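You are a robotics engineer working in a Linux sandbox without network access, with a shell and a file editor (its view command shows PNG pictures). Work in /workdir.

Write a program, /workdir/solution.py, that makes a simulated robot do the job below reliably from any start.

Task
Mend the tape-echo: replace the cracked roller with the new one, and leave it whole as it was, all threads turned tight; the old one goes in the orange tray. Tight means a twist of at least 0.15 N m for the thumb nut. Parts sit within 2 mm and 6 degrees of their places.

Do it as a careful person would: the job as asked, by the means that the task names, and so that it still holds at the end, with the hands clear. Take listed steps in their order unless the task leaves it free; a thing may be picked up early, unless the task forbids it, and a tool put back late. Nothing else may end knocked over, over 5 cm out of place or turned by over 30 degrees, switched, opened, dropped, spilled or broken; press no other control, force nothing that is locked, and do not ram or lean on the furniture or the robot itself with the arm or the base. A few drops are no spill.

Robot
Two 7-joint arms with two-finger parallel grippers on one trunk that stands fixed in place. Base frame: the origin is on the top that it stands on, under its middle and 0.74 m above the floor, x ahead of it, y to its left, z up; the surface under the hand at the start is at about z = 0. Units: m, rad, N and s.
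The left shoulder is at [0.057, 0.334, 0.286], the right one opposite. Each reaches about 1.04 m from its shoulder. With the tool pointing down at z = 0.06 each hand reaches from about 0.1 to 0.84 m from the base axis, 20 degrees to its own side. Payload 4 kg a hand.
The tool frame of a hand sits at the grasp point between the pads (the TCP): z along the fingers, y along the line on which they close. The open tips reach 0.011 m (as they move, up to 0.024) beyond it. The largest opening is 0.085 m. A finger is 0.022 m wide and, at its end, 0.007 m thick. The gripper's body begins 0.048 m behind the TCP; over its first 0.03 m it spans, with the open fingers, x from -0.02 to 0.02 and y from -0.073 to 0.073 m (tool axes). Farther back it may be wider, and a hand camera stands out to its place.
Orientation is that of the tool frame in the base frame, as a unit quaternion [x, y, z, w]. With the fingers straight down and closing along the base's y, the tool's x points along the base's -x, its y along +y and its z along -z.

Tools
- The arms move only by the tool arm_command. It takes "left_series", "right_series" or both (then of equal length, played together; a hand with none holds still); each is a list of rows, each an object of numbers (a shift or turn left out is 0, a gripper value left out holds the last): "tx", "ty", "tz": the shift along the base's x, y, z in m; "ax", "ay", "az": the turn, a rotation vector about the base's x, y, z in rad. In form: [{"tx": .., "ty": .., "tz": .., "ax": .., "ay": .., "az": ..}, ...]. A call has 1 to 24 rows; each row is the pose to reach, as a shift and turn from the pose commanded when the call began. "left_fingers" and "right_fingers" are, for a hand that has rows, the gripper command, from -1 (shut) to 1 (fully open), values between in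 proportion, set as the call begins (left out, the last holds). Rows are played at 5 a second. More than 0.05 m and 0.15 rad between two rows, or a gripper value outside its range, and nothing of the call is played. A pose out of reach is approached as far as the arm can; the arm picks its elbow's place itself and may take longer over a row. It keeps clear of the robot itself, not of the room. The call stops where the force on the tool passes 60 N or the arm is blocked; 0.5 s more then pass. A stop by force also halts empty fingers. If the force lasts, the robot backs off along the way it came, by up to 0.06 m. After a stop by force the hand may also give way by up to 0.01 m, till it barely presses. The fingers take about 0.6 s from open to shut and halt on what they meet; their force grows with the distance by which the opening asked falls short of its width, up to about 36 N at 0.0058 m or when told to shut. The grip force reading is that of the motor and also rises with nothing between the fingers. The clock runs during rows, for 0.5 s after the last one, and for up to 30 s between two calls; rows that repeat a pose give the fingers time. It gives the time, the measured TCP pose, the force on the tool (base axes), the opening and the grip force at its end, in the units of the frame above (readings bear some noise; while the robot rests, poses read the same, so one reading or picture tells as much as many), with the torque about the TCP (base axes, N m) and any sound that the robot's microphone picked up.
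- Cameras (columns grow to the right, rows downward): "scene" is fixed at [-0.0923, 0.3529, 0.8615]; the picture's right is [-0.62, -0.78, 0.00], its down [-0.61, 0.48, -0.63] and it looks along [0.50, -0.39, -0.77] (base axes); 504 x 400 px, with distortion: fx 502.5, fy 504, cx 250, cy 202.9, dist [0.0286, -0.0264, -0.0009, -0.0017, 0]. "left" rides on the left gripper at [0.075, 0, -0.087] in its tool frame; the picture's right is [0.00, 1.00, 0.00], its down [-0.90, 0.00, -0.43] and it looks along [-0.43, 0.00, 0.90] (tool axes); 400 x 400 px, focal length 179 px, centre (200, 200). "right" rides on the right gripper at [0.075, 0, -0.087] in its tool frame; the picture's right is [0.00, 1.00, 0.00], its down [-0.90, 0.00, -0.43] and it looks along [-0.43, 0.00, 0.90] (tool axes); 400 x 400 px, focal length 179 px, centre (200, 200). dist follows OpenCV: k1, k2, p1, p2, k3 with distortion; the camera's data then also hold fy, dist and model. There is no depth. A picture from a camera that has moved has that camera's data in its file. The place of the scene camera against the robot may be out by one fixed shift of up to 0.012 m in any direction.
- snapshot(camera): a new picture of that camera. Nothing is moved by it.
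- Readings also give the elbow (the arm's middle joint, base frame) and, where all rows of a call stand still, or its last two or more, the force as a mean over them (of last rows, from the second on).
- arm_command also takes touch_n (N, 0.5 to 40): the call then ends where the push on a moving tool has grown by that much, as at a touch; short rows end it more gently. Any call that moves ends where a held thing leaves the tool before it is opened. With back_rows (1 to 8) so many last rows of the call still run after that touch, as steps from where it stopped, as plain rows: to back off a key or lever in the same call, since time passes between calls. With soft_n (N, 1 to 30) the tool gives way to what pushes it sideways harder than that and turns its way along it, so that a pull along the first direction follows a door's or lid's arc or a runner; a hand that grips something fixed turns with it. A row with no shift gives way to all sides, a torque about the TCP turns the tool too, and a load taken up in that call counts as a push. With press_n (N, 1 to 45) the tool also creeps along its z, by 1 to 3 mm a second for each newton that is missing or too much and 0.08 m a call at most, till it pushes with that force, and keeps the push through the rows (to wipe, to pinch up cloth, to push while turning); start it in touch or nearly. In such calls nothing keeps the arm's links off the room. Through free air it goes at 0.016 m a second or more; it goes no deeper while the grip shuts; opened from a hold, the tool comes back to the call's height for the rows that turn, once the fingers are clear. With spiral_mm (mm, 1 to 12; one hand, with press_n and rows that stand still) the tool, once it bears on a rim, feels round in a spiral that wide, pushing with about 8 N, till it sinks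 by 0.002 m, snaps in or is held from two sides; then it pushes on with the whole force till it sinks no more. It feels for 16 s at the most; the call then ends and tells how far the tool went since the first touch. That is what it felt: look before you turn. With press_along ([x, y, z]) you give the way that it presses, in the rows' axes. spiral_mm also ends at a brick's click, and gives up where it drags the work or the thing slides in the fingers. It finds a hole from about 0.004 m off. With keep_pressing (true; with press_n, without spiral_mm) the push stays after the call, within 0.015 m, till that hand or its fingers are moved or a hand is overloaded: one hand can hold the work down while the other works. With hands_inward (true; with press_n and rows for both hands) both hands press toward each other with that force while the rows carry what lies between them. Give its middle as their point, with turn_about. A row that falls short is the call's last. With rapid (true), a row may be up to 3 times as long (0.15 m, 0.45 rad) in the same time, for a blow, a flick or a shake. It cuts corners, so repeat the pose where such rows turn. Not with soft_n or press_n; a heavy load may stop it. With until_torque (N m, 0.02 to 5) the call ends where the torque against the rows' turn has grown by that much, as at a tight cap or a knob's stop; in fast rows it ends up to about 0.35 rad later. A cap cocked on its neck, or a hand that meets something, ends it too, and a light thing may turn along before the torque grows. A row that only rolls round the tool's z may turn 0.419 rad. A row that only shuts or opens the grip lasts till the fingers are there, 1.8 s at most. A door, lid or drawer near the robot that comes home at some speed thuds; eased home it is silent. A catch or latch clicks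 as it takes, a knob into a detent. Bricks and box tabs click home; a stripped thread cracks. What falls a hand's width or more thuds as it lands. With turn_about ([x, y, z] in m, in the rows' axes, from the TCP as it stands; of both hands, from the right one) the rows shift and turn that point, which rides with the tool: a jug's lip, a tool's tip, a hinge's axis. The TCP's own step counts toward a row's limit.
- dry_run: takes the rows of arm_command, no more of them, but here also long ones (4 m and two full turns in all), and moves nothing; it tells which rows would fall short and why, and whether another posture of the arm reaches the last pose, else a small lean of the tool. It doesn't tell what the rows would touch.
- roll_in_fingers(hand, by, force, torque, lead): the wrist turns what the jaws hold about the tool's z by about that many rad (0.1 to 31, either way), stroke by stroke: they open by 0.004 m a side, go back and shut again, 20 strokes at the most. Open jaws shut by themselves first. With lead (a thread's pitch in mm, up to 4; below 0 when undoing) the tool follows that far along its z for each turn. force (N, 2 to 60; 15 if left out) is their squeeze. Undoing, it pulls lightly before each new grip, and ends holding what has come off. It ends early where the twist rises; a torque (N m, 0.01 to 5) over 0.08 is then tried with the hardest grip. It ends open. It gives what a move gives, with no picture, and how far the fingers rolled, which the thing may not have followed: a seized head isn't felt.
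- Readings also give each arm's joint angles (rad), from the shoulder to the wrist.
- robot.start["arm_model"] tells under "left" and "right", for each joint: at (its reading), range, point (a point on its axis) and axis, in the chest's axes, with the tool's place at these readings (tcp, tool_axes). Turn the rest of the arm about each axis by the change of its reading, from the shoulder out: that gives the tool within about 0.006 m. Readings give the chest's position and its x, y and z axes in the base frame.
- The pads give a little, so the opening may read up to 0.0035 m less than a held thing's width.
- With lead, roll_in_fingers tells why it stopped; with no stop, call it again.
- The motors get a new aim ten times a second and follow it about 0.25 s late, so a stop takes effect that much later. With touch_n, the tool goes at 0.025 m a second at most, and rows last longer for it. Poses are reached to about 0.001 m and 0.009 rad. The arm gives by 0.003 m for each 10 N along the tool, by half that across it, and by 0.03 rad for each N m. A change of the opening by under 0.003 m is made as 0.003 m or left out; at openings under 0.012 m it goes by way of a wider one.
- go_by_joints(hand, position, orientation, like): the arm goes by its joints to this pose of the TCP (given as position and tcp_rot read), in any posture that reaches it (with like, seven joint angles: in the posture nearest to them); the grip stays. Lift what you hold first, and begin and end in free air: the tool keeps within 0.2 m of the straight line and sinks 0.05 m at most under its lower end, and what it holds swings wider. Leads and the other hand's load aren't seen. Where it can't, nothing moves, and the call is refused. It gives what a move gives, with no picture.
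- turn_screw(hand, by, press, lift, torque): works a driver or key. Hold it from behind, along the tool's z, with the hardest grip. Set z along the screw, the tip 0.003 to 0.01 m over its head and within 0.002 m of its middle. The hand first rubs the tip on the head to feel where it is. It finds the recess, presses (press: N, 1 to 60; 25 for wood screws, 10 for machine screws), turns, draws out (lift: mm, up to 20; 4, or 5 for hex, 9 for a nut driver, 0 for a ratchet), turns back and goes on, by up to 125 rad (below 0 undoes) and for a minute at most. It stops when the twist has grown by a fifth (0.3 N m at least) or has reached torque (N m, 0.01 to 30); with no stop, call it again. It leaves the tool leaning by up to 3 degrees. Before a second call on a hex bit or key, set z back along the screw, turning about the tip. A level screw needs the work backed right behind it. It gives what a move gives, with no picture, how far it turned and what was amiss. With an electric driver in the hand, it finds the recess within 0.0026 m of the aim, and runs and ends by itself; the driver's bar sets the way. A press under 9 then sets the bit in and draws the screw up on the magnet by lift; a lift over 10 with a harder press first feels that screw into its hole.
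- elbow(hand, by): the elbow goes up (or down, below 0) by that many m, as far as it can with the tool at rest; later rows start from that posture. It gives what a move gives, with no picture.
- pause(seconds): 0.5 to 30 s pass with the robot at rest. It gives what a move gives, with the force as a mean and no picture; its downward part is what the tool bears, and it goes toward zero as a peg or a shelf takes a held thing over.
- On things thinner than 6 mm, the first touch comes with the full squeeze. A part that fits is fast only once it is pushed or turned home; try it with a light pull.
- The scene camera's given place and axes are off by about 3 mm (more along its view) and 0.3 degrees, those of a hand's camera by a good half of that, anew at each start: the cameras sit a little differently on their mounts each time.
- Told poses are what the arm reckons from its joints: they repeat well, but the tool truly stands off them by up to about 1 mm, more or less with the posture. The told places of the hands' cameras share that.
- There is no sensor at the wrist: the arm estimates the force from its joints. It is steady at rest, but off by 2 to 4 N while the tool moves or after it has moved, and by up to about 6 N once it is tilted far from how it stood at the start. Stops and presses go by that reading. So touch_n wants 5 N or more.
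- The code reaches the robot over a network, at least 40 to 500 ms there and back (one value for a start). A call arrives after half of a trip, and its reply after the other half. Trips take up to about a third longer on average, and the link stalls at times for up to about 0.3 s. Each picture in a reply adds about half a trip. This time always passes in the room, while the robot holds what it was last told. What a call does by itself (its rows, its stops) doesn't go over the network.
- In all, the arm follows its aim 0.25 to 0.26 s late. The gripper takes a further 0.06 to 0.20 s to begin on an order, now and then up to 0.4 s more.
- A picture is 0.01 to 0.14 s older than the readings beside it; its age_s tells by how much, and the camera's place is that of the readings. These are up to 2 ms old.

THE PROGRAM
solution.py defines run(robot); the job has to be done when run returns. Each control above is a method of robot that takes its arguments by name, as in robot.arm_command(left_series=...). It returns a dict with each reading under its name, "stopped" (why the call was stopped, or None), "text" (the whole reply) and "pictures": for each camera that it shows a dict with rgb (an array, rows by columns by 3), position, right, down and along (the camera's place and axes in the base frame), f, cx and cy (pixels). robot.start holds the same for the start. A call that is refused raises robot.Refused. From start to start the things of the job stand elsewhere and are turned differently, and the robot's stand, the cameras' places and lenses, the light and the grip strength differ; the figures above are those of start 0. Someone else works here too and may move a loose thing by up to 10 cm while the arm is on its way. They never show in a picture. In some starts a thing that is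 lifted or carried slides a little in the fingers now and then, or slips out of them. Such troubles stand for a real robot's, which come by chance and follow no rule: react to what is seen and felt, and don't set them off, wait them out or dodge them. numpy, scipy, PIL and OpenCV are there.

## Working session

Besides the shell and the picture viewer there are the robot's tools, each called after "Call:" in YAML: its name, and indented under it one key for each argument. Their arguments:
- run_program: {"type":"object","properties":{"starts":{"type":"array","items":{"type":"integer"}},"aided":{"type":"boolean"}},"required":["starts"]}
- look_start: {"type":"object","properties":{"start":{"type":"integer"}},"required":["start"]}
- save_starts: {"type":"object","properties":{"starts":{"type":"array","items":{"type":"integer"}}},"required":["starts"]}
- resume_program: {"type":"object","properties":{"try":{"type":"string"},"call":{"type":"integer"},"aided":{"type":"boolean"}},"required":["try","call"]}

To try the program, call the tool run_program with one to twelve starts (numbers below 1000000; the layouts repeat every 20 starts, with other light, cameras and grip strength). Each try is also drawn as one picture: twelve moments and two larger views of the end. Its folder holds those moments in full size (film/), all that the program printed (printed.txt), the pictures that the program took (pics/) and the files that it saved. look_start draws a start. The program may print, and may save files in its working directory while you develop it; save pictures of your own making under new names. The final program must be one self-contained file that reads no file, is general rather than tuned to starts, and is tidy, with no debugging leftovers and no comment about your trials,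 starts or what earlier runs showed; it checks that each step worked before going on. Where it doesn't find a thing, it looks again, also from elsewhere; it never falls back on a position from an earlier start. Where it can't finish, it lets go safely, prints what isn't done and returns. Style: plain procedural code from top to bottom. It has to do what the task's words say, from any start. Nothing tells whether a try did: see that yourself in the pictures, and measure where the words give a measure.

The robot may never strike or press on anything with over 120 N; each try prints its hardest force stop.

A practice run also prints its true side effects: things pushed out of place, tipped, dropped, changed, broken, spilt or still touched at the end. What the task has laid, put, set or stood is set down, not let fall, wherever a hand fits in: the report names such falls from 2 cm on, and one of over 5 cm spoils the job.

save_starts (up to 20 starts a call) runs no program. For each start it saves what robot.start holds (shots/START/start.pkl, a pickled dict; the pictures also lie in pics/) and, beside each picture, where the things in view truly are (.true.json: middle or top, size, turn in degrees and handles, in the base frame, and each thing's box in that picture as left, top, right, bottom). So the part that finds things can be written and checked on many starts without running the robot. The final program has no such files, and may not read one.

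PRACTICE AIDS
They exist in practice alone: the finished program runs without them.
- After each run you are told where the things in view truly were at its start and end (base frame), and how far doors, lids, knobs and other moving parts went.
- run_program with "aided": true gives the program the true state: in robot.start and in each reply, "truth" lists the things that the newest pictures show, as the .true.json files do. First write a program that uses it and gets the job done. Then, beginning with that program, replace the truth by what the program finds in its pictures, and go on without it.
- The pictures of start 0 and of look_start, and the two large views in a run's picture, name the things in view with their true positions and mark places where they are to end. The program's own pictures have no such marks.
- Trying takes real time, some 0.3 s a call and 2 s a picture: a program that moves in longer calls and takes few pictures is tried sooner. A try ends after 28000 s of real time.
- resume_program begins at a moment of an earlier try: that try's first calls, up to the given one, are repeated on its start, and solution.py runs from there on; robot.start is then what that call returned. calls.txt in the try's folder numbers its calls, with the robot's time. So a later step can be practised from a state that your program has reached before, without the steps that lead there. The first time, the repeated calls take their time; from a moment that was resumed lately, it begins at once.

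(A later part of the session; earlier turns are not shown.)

Call:
run_program:
  starts: [40,48]
  aided: true

```text
start 40: the program ran to its end; ended at 1027 s after 757 calls; force stops 0; side effects: none; picture: runs/026_start40/film.png
truly, at the start (base frame, m): new roller middle [0.368, 0.181, 0.015], turned -14.0 degrees; head cover middle [0.263, 0.02, 0.079], turned -90.0 degrees; thumb nut middle [0.263, 0.102, 0.105], turned -90.0 degrees; thumb nut middle [0.263, -0.062, 0.105], turned -90.0 degrees; orange tray top [0.37, -0.205, 0.013], turned -90.0 degrees; echo blend knob middle [0.334, -0.05, 0.067], turned to 0.0 degrees (shut -135.0, open 135.0); echo speed knob middle [0.334, 0.02, 0.067], turned to 0.0 degrees (shut -135.0, open 135.0); echo repeats knob middle [0.334, 0.09, 0.067], turned to 0.0 degrees (shut -135.0, open 135.0); leaflet middle [0.554, -0.048, 0.133], turned -88.0 degrees; scrap tray middle [0.37, -0.205, 0.021], turned -90.0 degrees; tape echo middle [0.275, 0.02, 0.06], turned -90.0 degrees; green parts board middle [0.285, 0.02, 0.005], turned -90.0 degrees
truly, at the end (base frame, m): brass spacer middle [0.207, 0.009, 0.062], turned -157.0 degrees; head cover middle [0.264, -0.23, 0.028], turned -90.0 degrees; spindle cap middle [0.214, -0.092, 0.067], turned -42.0 degrees; thumb nut middle [0.208, 0.139, 0.071], turned 98.0 degrees; thumb nut middle [0.216, -0.037, 0.071], turned 90.0 degrees; cracked roller middle [0.255, -0.026, 0.07], turned -90.0 degrees; orange tray top [0.37, -0.205, 0.013], turned -90.0 degrees
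truly, parts that move: echo blend knob turns from -135 (shut) to 135 (open) degrees: 0 at the start, 0 to 0 on the way, -0 at the end; echo speed knob turns from -135 (shut) to 135 (open) degrees: 0 at the start, 0 to 0 on the way, -0 at the end; echo repeats knob turns from -135 (shut) to 135 (open) degrees: 0 at the start, 0 to 0 on the way, -0 at the end
Mishap in mend left nut: the fingers missed the left nut.
Mishap in mend left nut: the fingers missed the left nut.
Mishap in mend left nut: the fingers missed the left nut.
Mishap in mend left nut: the fingers missed the left nut.
Mishap in mend left nut: the fingers met something over the left nut.
GAVE UP mend left nut
Mishap in mend right nut: something is in the way under the right nut.
Mishap in mend right nut: the right nut was not found.
GAVE UP mend right nut
Mishap in mend cap: the hand met something on its way down.
Mishap in mend cap: the hand met something on its way down.
Mishap in mend cap: the hand met something on its way down.
Mishap in mend cap: the hand met something on its way down.
Mishap in mend cap: the hand met something on its way down.
GAVE UP mend cap
The echo is mended.
calls 757 clock 1026.7

start 48: the program ran to its end; ended at 899 s after 627 calls; force stops 0; side effects: none; picture: runs/026_start48/film.png
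truly, at the start (base frame, m): new roller middle [0.414, 0.06, 0.015], turned -91.0 degrees; head cover middle [0.263, -0.08, 0.079], turned -90.0 degrees; thumb nut middle [0.263, 0.002, 0.105], turned -90.0 degrees; thumb nut middle [0.263, -0.162, 0.105], turned -90.0 degrees; orange tray top [0.37, -0.305, 0.013], turned -90.0 degrees; leaflet middle [0.553, -0.104, 0.133], turned -88.0 degrees; echo repeats knob middle [0.334, -0.01, 0.067], turned to 0.0 degrees (shut -135.0, open 135.0); drum tension gauge middle [0.81, 0.11, 0.112], turned -90.0 degrees; echo speed knob middle [0.334, -0.08, 0.067], turned to 0.0 degrees (shut -135.0, open 135.0); scrap tray middle [0.37, -0.305, 0.021], turned -90.0 degrees; echo blend knob middle [0.334, -0.15, 0.067], turned to 0.0 degrees (shut -135.0, open 135.0); tape echo middle [0.275, -0.08, 0.06], turned -90.0 degrees; green parts board middle [0.285, -0.08, 0.005], turned -90.0 degrees
truly, at the end (base frame, m): new roller middle [0.414, 0.06, 0.015], turned -91.0 degrees; brass spacer middle [0.206, -0.126, 0.062], turned 22.0 degrees; head cover middle [0.264, 0.169, 0.028], turned -89.0 degrees; spindle cap middle [0.206, -0.066, 0.067], turned -91.0 degrees; thumb nut middle [0.207, 0.03, 0.071], turned -90.0 degrees; thumb nut middle [0.207, -0.016, 0.071], turned -90.0 degrees; cracked roller middle [0.256, -0.125, 0.07], turned -90.0 degrees; orange tray top [0.37, -0.305, 0.013], turned -90.0 degrees; scrap tray middle [0.37, -0.305, 0.021], turned -90.0 degrees
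truly, parts that move: echo repeats knob turns from -135 (shut) to 135 (open) degrees: 0 at the start, 0 to 0 on the way, -0 at the end; echo speed knob turns from -135 (shut) to 135 (open) degrees: 0 at the start, 0 to 0 on the way, -0 at the end; echo blend knob turns from -135 (shut) to 135 (open) degrees: 0 at the start, 0 to 0 on the way, -0 at the end
Mishap in mend right nut: the right nut was not found.
GAVE UP mend right nut
The echo is mended.
calls 627 clock 899.3
```

```bash
cd /workdir; ls; wc -l core.py core_v6.py; diff core_v6.py core.py
```

```text
col1.py
core.py
core_v1.py
core_v2.py
core_v3.py
core_v4.py
core_v5.py
core_v6.py
dev.py
ds.pk
ds.py
e1.py
e2.py
e3.py
e4.py
e5.py
e6.py
e7.py
e8.py
e9.py
ed1.py
ed2.py
ed3.py
ed4.py
ed5.py
lg.sh
lib.py
mk.py
mock.py
mock2.py
mont.py
pics
pk.py
runs
shots
side0.py
side1.py
side2.py
slides.py
solution.py
start0
t1.py
t10.py
t11.py
t114.py
t114b.py
t12.py
t13.py
t14.py
t15.py
t16.py
t17.py
t18.py
t19.py
t2.py
t20.py
t3.py
t4.py
t5.py
t6.py
t7.py
t8.py
t9.py
tab.py
tr1.py
tr2.py
v
vis0.py
vis1.py
x1.py
x2.py
x3.py
x4.py
x5.py
x6.py
x7.py
 1094 core.py
 1034 core_v6.py
 2128 total
23a24
> FREE_CORNER = (0.04, 0.113)
39,41c40,42
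< # To turn a nut over: the height of its rim's middle before and after each quarter turn, and where
< # that lies on the pads (sideways, and up from their tips) so that their corners just clear the floor.
< QUARTER_TURNS = [(0.0045, 0.0118, (-0.003, 0.0007)), (0.0118, 0.0095, (0.003, 0.005))]
---
> # To turn a part onto its rim, and from there flat: the grip's height before and after the quarter turn,
> # and where it lies on the pads (sideways, and up from their tips) so that their corners just clear the floor.
> QUARTER_TURNS = [(0.0045, 0.0118, (-0.003, 0.0007)), (0.0113, 0.0095, (0.003, 0.005))]
400a402,408
> def shows_hole(picture, place):
>     """Is the cap at this place dark in its middle?"""
>     shades = np.log(from_above(picture, grid(place, 0.008, 0.0004), place[2] + PARTS['cap']['height']) + 8)
>     middle, rim = (ring_colour(shades, *radii, 0.0004)[0][20, 20] for radii in [(0, 0.002), (0.005, 0.0068)])
>     return middle < rim - 0.4
> 
> 
448a457,460
> def by_its_faces(name):
>     return name != 'cover' and abs(reading('finger_gap') - PARTS[name]['height']) < 0.002
> 
> 
450c462,465
<     return PARTS[name]['width'] - slack < reading('finger_gap') < 1.15 * PARTS[name]['width']
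---
>     """A part that has gone astray may stand on its rim, and then be held askew or by its faces."""
>     width = PARTS[name]['width']
>     across = width - slack < reading('finger_gap') < max(1.15 * width, width + 0.004)
>     return across or (name in job['doubtful'] and by_its_faces(name))
605c620
<     if not (down and holds(name, slack=0.0016)):
---
>     if not (down and holds(name, slack=0.0016) and (not by_its_faces(name) or comes_off())):
636c651
<     """A light pull on the gripped nut: does it follow?"""
---
>     """A light pull on what is gripped: does it follow?"""
700,703c715,717
< def upturned(name):
<     """Pinch the very top of a nut: is that its narrow hub?"""
<     place = locate(name)
<     feel([*place[:2], place[2] + NUT['grip'] + 0.008, place[3]], 10)
---
> def pinch(name, place, height):
>     """Shut and open the fingers with their tips at a height over a part's foot. Returns the width that they met."""
>     feel([*place[:2], place[2] + height + TIPS, place[3]], 10)
707c721,748
<     return 0.008 < gap < 0.018
---
>     return gap
> 
> 
> def quarter_turns_due(name):
>     """1 for a part that stands tall on its rim; 2 for a cap with its hole, or a nut with its narrow hub, on top."""
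>     place = locate(name)
>     hollow = name == 'cap' and shows_hole(look(), place)
>     if pinch(name, place, PARTS[name]['height'] + 0.0025) > 0.003:
>         return 1
>     return 2 if hollow or (name in STUDS and 0.008 < pinch(name, place, 0.01) < 0.018) else 0
> 
> 
> def line_up(name, spot):
>     """Pinch a part on its rim from all round till its faces are found, and set its axis along the spot's yaw."""
>     side = SIDE[job['hand']]
>     across = spot + [0, 0, 0, side * np.pi / 2]
>     lay(across)
>     for turn in np.radians(np.arange(0, 180, 36)):
>         fingers(opening_for(name) + 0.008)
>         if turn:
>             move([*aim()[:3], across[3] - side * turn])
>         else:
>             feel(at_height(spot[2] + PARTS[name]['grip']), 10)
>         fingers(0)
>         if by_its_faces(name):
>             job['held'] = name
>             return lay(across)
>     raise Mishap(f'the faces of the {name} were not found')
717,718c758,776
< def turn_over(name):
<     """On top of the cover, stand the held, upturned nut on its rim and then on its hub."""
---
> def quarter_turn(name, spot, before, after, on_pad):
>     """Take a part with the hand leaning back, and set it down with the hand leaning over."""
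>     move(leaning(spot, before + 0.025, LEAN_BACK, on_pad), opening_for(name) + 0.004)
>     feel(leaning(spot, before, LEAN_BACK, on_pad), 7)
>     fingers(0)
>     if not holds(name):
>         raise Mishap(f'the fingers missed the {name}')
>     job['held'] = name
>     move(leaning(spot, 0.03, LEAN_BACK, on_pad), step=0.01)
>     move(leaning(spot, 0.03, LEAN_OVER, on_pad))
>     feel(leaning(spot, after - 0.002, LEAN_OVER, on_pad), 7)
>     job['held'] = None
>     fingers(opening_for(name))
>     move(leaning(spot, 0.045, LEAN_OVER, on_pad))
>     move(leaning(spot, 0.045, LEAN_BACK, on_pad))
> 
> 
> def turning_spot(name):
>     """Where the hand has room to lean: on the cover for a nut, else on a corner of the open deck."""
720,736c778,797
<     spot = np.array([*on_echo((COVER_AT[0], -side * 0.03)), NUT_SEAT, side * np.pi / 3])
<     lay(spot)
<     for before, after, on_pad in QUARTER_TURNS:
<         move(leaning(spot, before + 0.02, LEAN_BACK, on_pad), opening_for(name))
<         feel(leaning(spot, before, LEAN_BACK, on_pad), 7)
<         fingers(0)
<         if not holds(name):
<             raise Mishap(f'the fingers missed the {name}')
<         job['held'] = name
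<         move(leaning(spot, 0.03, LEAN_BACK, on_pad), step=0.01)
<         move(leaning(spot, 0.03, LEAN_OVER, on_pad))
<         feel(leaning(spot, after - 0.002, LEAN_OVER, on_pad), 7)
<         job['held'] = None
<         fingers(opening_for(name))
<         move(leaning(spot, 0.045, LEAN_OVER, on_pad))
<         move(leaning(spot, 0.045, LEAN_BACK, on_pad))
<     move(at_height(NUT_SEAT + 0.06))
---
>     x, y, floor = (COVER_AT[0], -0.03, NUT_SEAT) if name in STUDS else (*FREE_CORNER, DECK)
>     return np.array([*on_echo((x, side * y)), floor, side * np.pi / 3])
> 
> 
> def turn_upright(name):
>     for _ in range(3):
>         due = quarter_turns_due(name)
>         if not due:
>             return
>         fetch(name)
>         spot = turning_spot(name)
>         if due == 1:
>             line_up(name, spot)
>         else:
>             lay(spot)
>         move([*aim()[:3], spot[3]])
>         for turn in QUARTER_TURNS[-due:]:
>             quarter_turn(name, spot, *turn)
>         move(at_height(spot[2] + 0.06))
>     raise Mishap(f'the {name} does not lie the right way up')
740c801
<     """After a mishap: lay the part level on a free spot, and turn a nut that has come to lie upturned."""
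---
>     """After a mishap: lay the part on a free spot, level and the right way up."""
748a810,811
>         if name != 'cover':
>             turn_upright(name)
750,752d812
<     if name in STUDS and not lies_well and upturned(name):
<         fetch(name)
<         turn_over(name)
```

```bash
cd /workdir; cat core_v6.py
```

```text
"""Mend the tape echo: open it, swap the cracked roller for the new one and close it again.

One hand does the work, with its own camera. A place is [x, y, floor, angle]: where a thing's
middle is, the height that it stands on, and the hand's yaw for it. Where a thing or the hand
leans, two more numbers give that as a rotation vector about x and y. Lengths are in m.
"""
import cv2
import numpy as np
from scipy.optimize import least_squares
from scipy.spatial.transform import Rotation
from scipy.special import erf

SIDE = {'left': 1, 'right': -1}
SHOULDER = np.array([0.057, 0.334, 0.286])
UNTANGLED = [0.0, 0.3, -0.6, 1.5, 0.2, 1.4, 2.4]
WIDE = 0.085
TIPS = 0.024  # how far the shut fingers reach beyond the TCP

# The echo, in its own axes: x toward the knobs, y to the left.
BOARD, DECK, COVER_SEAT, NUT_SEAT, THREAD_START = 0.009, 0.059, 0.060, 0.098, 0.1042
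COVER_AT = (-0.012, 0.0)
STUDS = {'left nut': (-0.012, 0.082), 'right nut': (-0.012, -0.082)}
SPINDLE = (-0.0185, -0.045)
SPINDLE_YAW = np.radians(-27)  # the fingers pass between stud, capstan and heads
STACK = {'old roller': 0.064, 'spacer': 0.076, 'cap': 0.082}
FITTINGS = [  # middle, half sizes, top
    ((0.0, 0.0), (0.085, 0.13), DECK),
    *[((0.059, y), (0.013, 0.013), 0.076) for y in (-0.07, 0.0, 0.07)],
    *[((-0.012, y), (0.004, 0.004), 0.110) for y in (-0.082, 0.082)],
    *[((-0.012, y), (0.007, 0.007), 0.080) for y in (-0.11, 0.11)],
    ((-0.002, 0.02), (0.008, 0.03), 0.080),
    ((-0.011, -0.045), (0.015, 0.004), 0.086),
    ((-0.0185, -0.042), (0.007, 0.022), 0.064),
]
PITCH = 0.001
STROKE = np.radians([-78, 243])
TIGHT = 0.22

# To turn a nut over: the height of its rim's middle before and after each quarter turn, and where
# that lies on the pads (sideways, and up from their tips) so that their corners just clear the floor.
QUARTER_TURNS = [(0.0045, 0.0118, (-0.003, 0.0007)), (0.0118, 0.0095, (0.003, 0.005))]
LEAN_BACK, LEAN_OVER = np.radians([-25, 65])

# grip: the TCP's height over a held part's foot; lead: how far its pin stands over its seat;
# hem: the height of its rim's lower edge; ring: the radius of the hole or hub that shows on top.
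NUT = dict(kind='nut', width=0.0236, height=0.014, grip=0.026, lead=0.006, hem=0.005, ring=0.0035)
ROLLER = dict(width=0.0276, height=0.012, grip=0.025, lead=0.022, hem=0.001, ring=0.007)
PARTS = {
    'left nut': NUT,
    'right nut': NUT,
    'old roller': dict(ROLLER, kind='old roller'),
    'new roller': dict(ROLLER, kind='new roller'),
    'spacer': dict(kind='spacer', width=0.0184, height=0.006, grip=0.0245, lead=0.010, hem=0.002, ring=None),
    'cap': dict(kind='cap', width=0.0154, height=0.009, grip=0.0245, lead=0.004, hem=0.001, ring=None),
    'cover': dict(kind='cover', width=0.056, length=0.192, height=0.038, grip=0.036, lead=0.015),
    'tray': dict(kind='tray', width=0.09, length=0.08, height=0.024),
}

job = {}


class Mishap(Exception):
    """One attempt went wrong; the step can be tried again."""


class Trouble(Exception):
    """The job cannot be finished."""


# ---------------------------------------------------------------- geometry

def turned(angle):
    c, s = np.cos(angle), np.sin(angle)
    return np.array([[c, -s], [s, c]])


def nearest_turn(angle, near, period):
    return angle + period * np.round((near - angle) / period)


def axes_of(place):
    """The columns point along a thing, across it and up."""
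    lean = np.zeros(3)
    lean[:len(place) - 4] = place[4:]
    return (Rotation.from_rotvec(lean) * Rotation.from_rotvec([0, 0, place[3]])).as_matrix()


def apart(a, b):
    return np.linalg.norm(np.subtract(a[:2], b[:2]))


def on_echo(xy):
    return job['echo'][:2] + np.asarray(xy) @ turned(job['echo'][2]).T


def set_echo(cover):
    angle = nearest_turn(cover[3] - np.pi / 2, 0, np.pi)
    job['echo'] = np.append(cover[:2] - turned(angle) @ COVER_AT, angle)


def within_reach(xy, z, hand):
    """The point nearest to xy where the hand can point straight down at height z."""
    shoulder = SHOULDER * (1, SIDE[hand], 1)
    rise = z + 0.31 - shoulder[2]
    least, most = np.sqrt(np.maximum(np.array([0.277, 0.695]) ** 2 - rise ** 2, 0))
    out = np.asarray(xy[:2]) - shoulder[:2]
    return shoulder[:2] + out * np.clip(np.linalg.norm(out), least, most) / np.linalg.norm(out)


def reaches(place, hand):
    return all(apart(within_reach(place, z, hand), place) < 0.002 for z in (place[2] + 0.025, 0.15))


def block_of(name, place):
    part = PARTS[name]
    half = np.array([part.get('length', part['width']), part['width']]) / 2
    return place[:2], half, place[3], place[2] + part['height']


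def blocks(*without):
    """What stands in the way, each as middle, half sizes, angle and top."""
    fixed = [(on_echo(xy), half, job['echo'][2], top) for xy, half, top in FITTINGS]
    return fixed + [block_of(name, place) for name, place in job['places'].items() if name not in without]


def gap_to(block, xy):
    """How far the points lie outside a block, seen from above (below 0: inside)."""
    over = np.abs((xy - block[0]) @ turned(block[2])) - block[1]
    return np.linalg.norm(np.maximum(over, 0), axis=-1) + np.minimum(over.max(-1), 0)


def in_seat(name, place):
    return name in job['seats'] and apart(place, job['seats'][name]) < 0.01


def floor_at(xy, name):
    """The height that a thing comes to rest on at these points."""
    places, angle = job['places'], job['echo'][2]
    tops = [(on_echo((0.01, 0)), (0.145, 0.29), angle, BOARD), (on_echo((0, 0)), (0.085, 0.13), angle, DECK)]
    if 'cover' in places and name != 'cover':
        tops.append(block_of('cover', places['cover']))
    if 'tray' in places and name != 'tray':
        tops.append((*block_of('tray', places['tray'])[:3], places['tray'][2] + 0.004))
    if name in job['seats']:
        tops.append((job['seats'][name][:2], (0.007, 0.007), angle, job['seats'][name][2]))
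    return np.max([np.where(gap_to(top, xy) < 0, top[3], 0.0) for top in tops], axis=0)


def opening_for(name):
    """A part that has gone astray may lie close to others, so the fingers open less for it."""
    return PARTS[name]['width'] + (0.018 if name == 'cover' else 0.008 if name in job['doubtful'] else 0.012)


def crowding(name, place, obstacles, margin):
    """0 where the part, and the open hand round it, keep clear of the obstacles; more the worse."""
    part, half_open = PARTS[name], opening_for(name) / 2
    points = []
    for y in np.arange(-0.07, 0.071, 0.005):
        rise = np.interp(abs(y) - half_open, [0.008, 0.011, 0.035], [-0.024, 0.005, 0.035])
        points += [(x, y, rise) for x in np.array([-1, 0, 1]) * (0.012 if rise < 0.01 else 0.018)]
    points += [(x, y, 0.06) for x in (-0.1, -0.075, -0.05) for y in (-0.03, 0, 0.03)]
    points += [(x, y, -part['grip']) for x in np.linspace(-0.5, 0.5, 21) * part.get('length', part['width'])
               for y in np.array([-0.5, 0, 0.5]) * part['width']]
    points = np.array(points)
    xy = place[:2] + points[:, :2] @ turned(place[3]).T
    z = place[2] + part['grip'] + points[:, 2]
    return sum(np.sum(np.maximum(margin - gap_to(block, xy[z < block[3] - 0.002]), 0) ** 2) for block in obstacles)


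def roomiest_yaw(name, place, liked):
    leaflet = [(on_echo((0.3, 0)), (0.13 - 0.36 * z, 0.3), job['echo'][2], z + 0.03) for z in (0, 0.03, 0.06, 0.09)]
    obstacles = blocks(name) + leaflet
    yaws = job['echo'][2] + SIDE[job['hand']] * np.radians(np.arange(-75, 211, 15))
    costs = 1e-6 * np.abs(yaws - liked) + [crowding(name, np.append(place[:3], yaw), obstacles, 0.008) for yaw in yaws]
    for failed in job['failed grips']:
        if apart(failed, place) < 0.02:
            costs += 3e-4 * np.cos(yaws - failed[3]) ** 4
    return yaws[np.argmin(costs)]


def free_spot(name, hands):
    """Where to lay a part aside: on the front of the deck or before the echo, else beside the echo."""
    obstacles = blocks(name) + job['shunned']
    if PARTS[name] is NUT:
        cover = job['seats']['cover']
        obstacles.append((cover[:2], (0.016, 0.08), cover[3], NUT_SEAT))  # where the fingers take the cover
    row = sorted(np.arange(-0.11, 0.111, 0.005), key=lambda y: apart(on_echo((0, y)), aim()))
    front = [(-0.067, y, DECK) for y in row] + [(-0.117, y, BOARD) for y in row]
    sides = [(x, s * y, BOARD) for x in np.arange(-0.1, 0.1, 0.01) for y in np.arange(0.18, 0.26, 0.01) for s in (1, -1)]
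    sides.sort(key=lambda at: apart(at, (COVER_AT[0], -SIDE[job['worker']] * 0.25)))
    for turn in (np.pi / 2, 0) if name == 'cover' else (0,):
        yaw = nearest_turn(job['echo'][2] + turn, aim()[3], np.pi)
        for x, y, floor in sides if name == 'cover' else front + sides:
            spot = np.array([*on_echo((x, y)), floor, yaw])
            if all(reaches(spot, hand) for hand in hands) and crowding(name, spot, obstacles, 0.012) == 0:
                return spot
    raise Trouble(f'there is no room to lay the {name} down')


# ---------------------------------------------------------------- seeing

def look():
    """A picture from the hand's camera, with the camera's place corrected."""
    hand = job['hand']
    picture = dict(job['robot'].snapshot(camera=hand)['pictures'][hand])
    return corrected(picture, job['camera error'][hand])


def heading(picture):
    return np.arctan2(picture['down'][1], picture['down'][0])


def corrected(picture, error):
    return dict(picture, position=picture['position'] + np.append(turned(heading(picture)) @ error[:2], error[2]))


def grid(middle, half, cell):
    steps = np.arange(-round(half / cell), round(half / cell) + 1) * cell
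    return np.stack(np.meshgrid(middle[0] + steps, middle[1] + steps, indexing='ij'), -1)


def pixels_of(picture, xy, z):
    ray = np.dstack([xy, np.full(xy.shape[:2], z)]) - picture['position']
    depth = np.maximum(ray @ picture['along'], 1e-3)
    column = picture['cx'] - 0.5 + picture['f'] * (ray @ picture['right']) / depth
    row = picture['cy'] - 0.5 + picture['f'] * (ray @ picture['down']) / depth
    return column.astype(np.float32), row.astype(np.float32)


def in_view(picture, xy, z):
    """Which of the points lie in the part of the picture that the fingers leave free."""
    column, row = pixels_of(picture, xy, z)
    return (np.abs(column - 200) < 192) & (row > 8) & (row < 215)


def from_above(picture, xy, z):
    """The picture's colours at a grid of points on the level z."""
    rgb = np.asarray(picture['rgb'], np.float32)
    return cv2.remap(rgb, *pixels_of(picture, xy, z), cv2.INTER_LINEAR, borderMode=cv2.BORDER_REPLICATE)


def stripes(xy, angle, scale, blur):
    """The three white stripes along the cover."""
    along, across = np.moveaxis(xy @ turned(angle) / scale, -1, 0)
    ends = 1 + erf((0.055 - np.abs(along)) / blur)
    return ends * sum(np.exp(-((across - offset) / blur) ** 2) for offset in (-0.007, 0, 0.007))


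def standardised(values):
    return (values - values.mean()) / (values.std() + 1e-6)


def light_lines(picture, xy, z):
    """What is light and narrower than 7 mm, at a grid of points on the level z."""
    size = round(0.0035 / apart(xy[0, 0], xy[0, 1])) * 2 + 1
    return cv2.morphologyEx(from_above(picture, xy, z).mean(2), cv2.MORPH_TOPHAT, np.ones((size, size), np.uint8))


def fit_stripes(picture, near, z, half):
    """The stripes' middle, angle and seeming scale on the level z, and how well they match (up to 1)."""
    xy, window = grid(near, half + 0.07, 0.001), grid((0, 0), 0.07, 0.001)
    lines, middles = light_lines(picture, xy, z), xy[70:-70, 70:-70]
    free = in_view(picture, middles, z)
    matches = []
    for angle in np.radians(np.arange(0, 180, 3)):
        inside = (np.abs(window @ turned(angle)) < (0.064, 0.016)).all(2)
        pattern = np.zeros(inside.shape, np.float32)
        pattern[inside] = standardised(stripes(window[inside], angle, 1, 0.002))
        box = np.float32(inside / inside.sum())
        spread = cv2.matchTemplate(lines ** 2, box, cv2.TM_CCORR) - cv2.matchTemplate(lines, box, cv2.TM_CCORR) ** 2
        match = cv2.matchTemplate(lines, pattern * box, cv2.TM_CCORR) / np.sqrt(np.abs(spread) + 25)
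        best = np.unravel_index((match * free).argmax(), match.shape)
        matches.append((match[best], *middles[best], angle))
    guess = [*max(matches)[1:], 1, 0.0018]
    for _ in range(2):
        xy = grid((0, 0), 0.063, 0.0005)[:, 96:-96] @ turned(guess[2]).T + guess[:2]
        lines = standardised(light_lines(picture, xy, z))
        fit = least_squares(lambda q: (standardised(stripes(xy - q[:2], *q[2:])) - lines).ravel(), guess,
                            bounds=([-2, -2, -7, 0.5, 0.0005], [2, 2, 7, 2, 0.0035]),
                            x_scale=[0.001, 0.001, 0.01, 0.01, 0.001], max_nfev=30)
        guess = fit.x
    return fit.x[:2], fit.x[2], fit.x[3], 1 - np.mean(fit.fun ** 2) / 2


def see_cover(picture, near, floor, half):
    xy, angle, scale, match = fit_stripes(picture, near, floor + PARTS['cover']['height'], half)
    if match > 0.8 and abs(scale - 1) < 0.07:
        return match - abs(scale - 1), np.array([*xy, floor, angle])


def fit_slant(picture, pose):
    """Refine the stripes' pose [x, y, z, angle, lean]. Returns it and how well they match."""
    eye = picture['position']
    window = np.dstack([grid((0, 0), 0.063, 0.0005)[:, 96:-96], np.zeros((253, 61))])

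    def misfit(q, points, lines, blur):
        rays, origin = (points - eye) @ axes_of(q), (eye - q[:3]) @ axes_of(q)
        on_top = origin[:2] - rays[..., :2] * origin[2] / rays[..., 2:]
        return np.append(standardised(stripes(on_top, 0, 1, blur)) - lines, 15 * q[4:])

    for blur in (0.003, 0.002, 0.0016):
        points = pose[:3] + window @ axes_of(pose).T
        lines = standardised(light_lines(picture, points[..., :2], points[..., 2]))
        fit = least_squares(misfit, pose, args=(points, lines, blur), x_scale=[1, 1, 1, 10, 30, 30], max_nfev=20)
        pose = fit.x
    return pose, 1 - np.mean(fit.fun ** 2) / 2


def see_askew(picture, near, half):
    """The place of a cover that may lie at any height and slant."""
    fits = {z: fit_stripes(picture, near, z, half) for z in (0.047, 0.097, 0.135)}
    z = max(fits, key=lambda level: fits[level][3])
    (xy, angle, scale, _), eye = fits[z], picture['position']
    pose, match = fit_slant(picture, np.array([*(eye + (np.append(xy, z) - eye) / scale), angle, 0, 0]))
    if match > 0.8 and 0.03 < pose[2] < 0.16 and np.hypot(*pose[4:]) < 0.8:
        return pose - [0, 0, PARTS['cover']['height'], 0, 0, 0]


def see_tray(picture, near, half):
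    xy, rim = grid(near, half + 0.07, 0.001), BOARD + 0.022
    red, green, blue = np.moveaxis(np.log(from_above(picture, xy, rim) + 8), -1, 0)
    orange = np.uint8((red - green > 0.4) & (green - blue > 0.3) & in_view(picture, xy, rim))
    orange = cv2.morphologyEx(orange, cv2.MORPH_OPEN, np.ones((3, 3), np.uint8))
    outlines = cv2.findContours(orange, cv2.RETR_EXTERNAL, cv2.CHAIN_APPROX_SIMPLE)[0]
    for outline in sorted(outlines, key=cv2.contourArea, reverse=True):
< truncated lines 326-623 >
... wait=2)


def stroke(name, yaw):
    """Grip a nut on its stud and turn it to this yaw, following the thread."""
    rise = PITCH * (yaw - aim()[3]) / (2 * np.pi)
    move([*aim()[:2], aim()[2] + rise, yaw], 0, wait=2)
    if not holds(name):
        raise Mishap(f'the fingers lost their hold on the {name}')
    note_nut(name, job['seats'][name][2] + rise)


def comes_off():
    """A light pull on the gripped nut: does it follow?"""
    start = aim()
    if not move(at_height(start[2] + 0.005), step=0.002, touch_n=8) or measured()[2] > start[2] + 0.003:
        return True
    move(start)
    return False


def unscrew(name, place):
    low, high = stroke_ends()
    travel(place, 0.15, low)
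    grip(name, np.append(place[:3], low))
    for strokes in range(13):
        if job['seats'][name][2] > THREAD_START - 0.0003 and comes_off():
            return
        if strokes:
            swing(name, low)
        stroke(name, high)
    raise Trouble(f'the {name} does not come off')


def pick(name):
    """Find a part and lift it; a nut on its stud is unscrewed for that."""
    place = locate(name)
    if name in STUDS and in_seat(name, place):
        unscrew(name, place)
    else:
        grip(name, place)
    job['held'] = name
    move(at_height(aim()[2] + 0.028 + 0.1 * np.linalg.norm(place[4:])), step=0.01)


def release(place):
    name, job['held'] = job['held'], None
    job['places'][name] = place
    fingers(opening_for(name))
    move(at_height(aim()[2] + 0.03))


def lay(spot):
    """Set the held part down on a spot and let go of it."""
    name = job['held']
    level = spot[2] + PARTS[name]['grip']
    highest = level + (0.02 if name == 'cover' else 0.009)  # it may have slid down in the fingers
    travel(spot, highest + 0.009, spot[3])
    if feel([*spot[:2], level - 0.008, spot[3]], 7, due_below=highest) > highest:
        job['shunned'].append(block_of(name, spot))
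        raise Mishap(f'something is in the way under the {name}')
    release(spot)


def lay_aside(name):
    lay(free_spot(name, {job['hand'], job['worker']}))


def fetch(name):
    """Get a part into the working hand; what only the other hand reaches is passed over."""
    pick(name)
    if job['hand'] != job['worker']:
        lay_aside(name)
        change_hands()
        pick(name)


def upturned(name):
    """Pinch the very top of a nut: is that its narrow hub?"""
    place = locate(name)
    feel([*place[:2], place[2] + NUT['grip'] + 0.008, place[3]], 10)
    fingers(0)
    gap = reading('finger_gap')
    fingers(opening_for(name))
    return 0.008 < gap < 0.018


def leaning(spot, height, tilt, on_pad):
    """The hand's pose, leaning by tilt, that has a point of the pads at a height over the spot."""
    pose = np.array([*spot[:2], spot[2] + height, spot[3], *(tilt * turned(spot[3])[:, 1])])
    pose[:3] += axes_of(pose) @ [-on_pad[0], 0, TIPS - 0.001 - on_pad[1]]
    return pose


def turn_over(name):
    """On top of the cover, stand the held, upturned nut on its rim and then on its hub."""
    side = SIDE[job['hand']]
    spot = np.array([*on_echo((COVER_AT[0], -side * 0.03)), NUT_SEAT, side * np.pi / 3])
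    lay(spot)
    for before, after, on_pad in QUARTER_TURNS:
        move(leaning(spot, before + 0.02, LEAN_BACK, on_pad), opening_for(name))
        feel(leaning(spot, before, LEAN_BACK, on_pad), 7)
        fingers(0)
        if not holds(name):
            raise Mishap(f'the fingers missed the {name}')
        job['held'] = name
        move(leaning(spot, 0.03, LEAN_BACK, on_pad), step=0.01)
        move(leaning(spot, 0.03, LEAN_OVER, on_pad))
        feel(leaning(spot, after - 0.002, LEAN_OVER, on_pad), 7)
        job['held'] = None
        fingers(opening_for(name))
        move(leaning(spot, 0.045, LEAN_OVER, on_pad))
        move(leaning(spot, 0.045, LEAN_BACK, on_pad))
    move(at_height(NUT_SEAT + 0.06))


def set_right(name):
    """After a mishap: lay the part level on a free spot, and turn a nut that has come to lie upturned."""
    place = locate(name)
    if name == 'cover':
        lies_well = np.hypot(*place[4:]) < 0.08 and abs(place[2] - floor_at(place[:2], name)) < 0.004
    else:
        lies_well = in_seat(name, place)
    if not lies_well:
        fetch(name)
        lay_aside(name)
    job['doubtful'].remove(name)
    if name in STUDS and not lies_well and upturned(name):
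        fetch(name)
        turn_over(name)


def bring(name, deliver):
    """Pick a part up wherever it lies and deliver it."""
    try:
        if name in job['doubtful']:
            set_right(name)
        fetch(name)
        deliver(name)
    except Mishap:
        job['doubtful'].add(name)
        raise


def recover():
    """Get clear, and put down a part that is still held so that it is gripped afresh."""
    if not job['held'] and reading('finger_force') > 5:
        fingers(reading('finger_gap') + 0.012)
    move(at_height(max(aim()[2], clear_height(aim()))), step=0.02)
    if job['held']:
        lay_aside(job['held'])


# ---------------------------------------------------------------- the steps of the job

def spread_arms():
    """Bring both arms, in a plain posture, to where their cameras overlook the table."""
    for hand, side in SIDE.items():
        job['hand'] = hand
        job['aim'][hand] = measured()
        joints = reading('joint angles')
        if abs(joints[0]) > 1.5 or joints[6] < 0:
            move([0.38, side * max(0.28, side * aim()[1]), 0.40, aim()[3]])
            job['reading'] = job['robot'].go_by_joints(hand=hand, position=[0.38, side * 0.25, 0.40],
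                                                       orientation=[0, 1, 0, 0], like=UNTANGLED)
            job['aim'][hand] = measured()
    for hand, side in SIDE.items():
        job['hand'] = hand
        move([0.33, side * 0.17, 0.32, 0], WIDE)


def find_echo():
    """Find the echo by its cover, and the tray and the new roller beside it."""
    for x, y, z in [(0.33, 0.17, 0.32), (0.40, 0.15, 0.38), (0.34, 0.3, 0.34)]:
        pictures = []
        for hand, side in SIDE.items():
            job['hand'] = hand
            move([x, side * y, z, 0])
            pictures.append(look())
        hits = [see_cover(picture, picture['position'] + (0.07, 0, 0), COVER_SEAT, 0.24) for picture in pictures]
        if any(hits):
            break
    else:
        raise Mishap('the echo was not found')
    cover = max(filter(None, hits), key=lambda hit: hit[0])[1]
    set_echo(cover)
    job['places']['cover'] = cover
    for name in ('tray', 'new roller'):
        for picture in pictures:
            place = scan(picture, name)
            if place is not None:
                job['places'].setdefault(name, place)
    job['worker'] = 'left' if cover[1] > 0 else 'right'
    job['hand'] = 'right' if cover[1] > 0 else 'left'
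    park()
    job['hand'] = job['worker']
    calibrate()


def calibrate():
    """Look at the cover from three sides: that tells where it is, and how the camera really sits."""
    hand, cover = job['hand'], job['places']['cover']
    z = COVER_SEAT + PARTS['cover']['height']
    pictures = []
    for quarter in (2, 1, 0):
        travel(cover, 0.16, job['echo'][2] + SIDE[hand] * quarter * np.pi / 2, WIDE)
        pictures.append(look())
    error = np.zeros(3)
    for _ in range(3):
        middles, angles, scales, matches = zip(*[fit_stripes(corrected(p, error), cover, z, 0.015) for p in pictures])
        if min(matches) < 0.7:
            raise Mishap('the cover cannot be made out from close by')
        system = np.vstack([np.hstack([np.eye(2), -turned(heading(p))]) for p in pictures])
        solution = np.linalg.lstsq(system, np.ravel(middles), rcond=None)[0]
        error += [*solution[2:], (pictures[0]['position'][2] - z) * (2 / (scales[0] + scales[2]) - 1)]
    job['camera error'][hand] = error
    note_seats(np.array([*solution[:2], COVER_SEAT, np.mean(angles)]))
    for name in STUDS:
        note_nut(name, NUT_SEAT)


def note_seats(cover):
    """From the place of the seated cover, work out where every part belongs."""
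    set_echo(cover)
    seats, angle = job['seats'], job['echo'][2]
    seats['cover'] = job['places']['cover'] = np.append(cover[:3], angle + SIDE[job['worker']] * np.pi / 2)
    for name, stud in STUDS.items():
        seats[name] = np.array([*on_echo(stud), THREAD_START, angle])
    for name, floor in STACK.items():
        seats[name] = job['places'][name] = np.array([*on_echo(SPINDLE), floor, angle + SPINDLE_YAW])
    seats['new roller'] = seats['old roller']


def measure_again():
    cover = close_in('cover', job['seats']['cover'])
    if cover is None:
        raise Mishap('the cover is not on the echo')
    note_seats(cover)


def put_in_tray(name):
    tray = locate('tray')
    lay(np.append([*tray[:2], tray[2] + 0.004], tray[3]))
    if apart(locate(name), locate('tray')) > 0.035:
        raise Mishap(f'the {name} is not in the tray')


def lower_onto_pin(name, seat, force):
    """Bring the held part down over its pin, feeling for the hole if it lands on the pin's end."""
    part = PARTS[name]
    level = seat[2] + part['grip']
    travel(seat, level + part['lead'] + 0.01, seat[3])
    if feel([*seat[:2], level - 0.008, seat[3]], force) > level + 0.0015:
        move(aim(), press_n=9, spiral_mm=5)
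    if measured()[2] > level + part['lead'] - 0.002:
        raise Mishap(f'the {name} does not go onto its pin')


def check_seated(name):
    seat = np.append(measured()[:2], job['seats'][name][2:])
    release(seat)
    place = close_in(name, seat)
    if place is None or place[2] != seat[2] or apart(place, seat) > 0.005:
        raise Mishap(f'the {name} is not in its seat')
    job['places'][name] = place


def check_down(name):
    """Touch the top of a seated part with the shut fingers: its height tells that it is right down."""
    top = job['seats'][name][2] + PARTS[name]['height'] + TIPS
    move(at_height(top + 0.02))
    fingers(0)
    rise = feel(at_height(top - 0.008), 7, due_below=top + 0.0025) - top
    move(at_height(top + 0.02))
    if abs(rise) > 0.0025:
        if name in STUDS:
            note_nut(name, NUT_SEAT + rise)
        raise Mishap(f'the {name} is not right down')


def put_on_spindle(name):
    lower_onto_pin(name, job['seats'][name], 13)
    check_seated(name)


def press_cap_on(name):
    seat = job['seats'][name]
    level = seat[2] + PARTS[name]['grip']
    travel(seat, level + 0.014, seat[3])
    feel([*seat[:2], level - 0.012, seat[3]], 20, step=0.002)
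    if 'snap' not in job['reading']['text']:
        move(aim(), press_n=20, spiral_mm=5)
    if 'snap' not in job['reading']['text']:
        raise Mishap('the cap did not snap home')
    check_seated(name)


def wriggle(shift):
    """Shift the held cover along its length and turn it to and fro, pressing lightly, for its holes to find the studs."""
    hand, (x, y) = job['hand'], shift * turned(aim()[3])[:, 0]
    turns = np.radians(np.interp(np.arange(1, 18), [0, 4, 12, 16], [0, 2.4, -2.4, 0]))
    rows = [{'tx': x, 'ty': y, 'az': turn} for turn in turns.tolist()]
    job['reading'] = job['robot'].arm_command(press_n=6, **{hand + '_series': rows})
    job['aim'][hand] = np.array([aim()[0] + x, aim()[1] + y, measured()[2] - 0.002, aim()[3]])


def put_cover_on(name):
    seat, part = job['seats'][name], PARTS[name]
    level = seat[2] + part['grip']
    travel(seat, level + part['lead'] + 0.012, seat[3])
    for shift in (0, 0.0015, -0.003, 0.0045, -0.006, 0.003):
        if feel(at_height(level - 0.008), 7) < level + part['lead'] / 2:
            break
        wriggle(shift)
    else:
        raise Mishap('the cover does not go over the studs')
    check_seated(name)
    check_down(name)


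def start_nut(name):
    low, high = stroke_ends()
    lower_onto_pin(name, np.append(job['seats'][name][:3], high), 7)
    move(at_height(aim()[2] - 0.0015))
    job['held'] = None
    note_nut(name, THREAD_START)
    stroke(name, low)
    move(at_height(aim()[2] + 0.001))
    if comes_off():
        job['held'] = name
        note_nut(name, THREAD_START)
        raise Mishap(f'the {name} did not catch its thread')


def tighten(name):
    low, high = stroke_ends()
    for _ in range(10):
        to_go = (job['seats'][name][2] - NUT_SEAT) / PITCH * 2 * np.pi
        if to_go > 0.5:
            swing(name, high)
            stroke(name, max(low, high - to_go))
    swing(name, (low + high) / 2)
    for _ in range(3):
        job['reading'] = job['robot'].roll_in_fingers(hand=job['hand'], by=10, torque=TIGHT, lead=PITCH * 1000)
        job['aim'][job['hand']] = measured()
        if 'torque asked' in (job['reading']['stopped'] or ''):
            return
    raise Mishap(f'the {name} does not get tight')


def screw_on(name):
    start_nut(name)
    tighten(name)
    check_down(name)


def hands_clear():
    if job['held']:
        feel(at_height(0.02), 7, step=0.02)
        job['held'] = None
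    fingers(reading('finger_gap') + 0.012)
    park()


STEPS = [
    ('spread the arms', spread_arms),
    ('find the echo', find_echo),
    ('take the left nut off', bring, 'left nut', lay_aside),
    ('take the right nut off', bring, 'right nut', lay_aside),
    ('measure the echo again', measure_again),
    ('take the cover off', bring, 'cover', lay_aside),
    ('take the cap off', bring, 'cap', lay_aside),
    ('take the spacer off', bring, 'spacer', lay_aside),
    ('put the cracked roller in the tray', bring, 'old roller', put_in_tray),
    ('put the new roller on', bring, 'new roller', put_on_spindle),
    ('put the spacer back', bring, 'spacer', put_on_spindle),
    ('press the cap on', bring, 'cap', press_cap_on),
    ('put the cover back', bring, 'cover', put_cover_on),
    ('screw the left nut on', bring, 'left nut', screw_on),
    ('screw the right nut on', bring, 'right nut', screw_on),
]


def persist(step, arguments):
    """Do a step; after a mishap, get clear and begin it again."""
    for attempt in range(9):
        try:
            if attempt:
                recover()
            return step(*arguments)
        except Mishap as mishap:
            print(f'Mishap: {mishap}.')
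    raise Trouble('too many attempts went wrong')


def run(robot):
    job.clear()
    job.update({'robot': robot, 'reading': robot.start, 'hand': 'left', 'held': None, 'aim': {}, 'places': {},
                'seats': {}, 'shunned': [], 'failed grips': [], 'doubtful': set(),
                'camera error': {hand: np.zeros(3) for hand in SIDE}})
    for index, (_, step, *arguments) in enumerate(STEPS):
        try:
            persist(step, arguments)
        except (Trouble, robot.Refused) as trouble:
            print(f'Stopped: {trouble}. Not done:', ', '.join(rest[0] for rest in STEPS[index:]) + '.')
            break
    else:
        print('The echo is mended.')
    try:
        hands_clear()
    except (Mishap, robot.Refused) as trouble:
        print(f'The hand could not be drawn back: {trouble}.')
```

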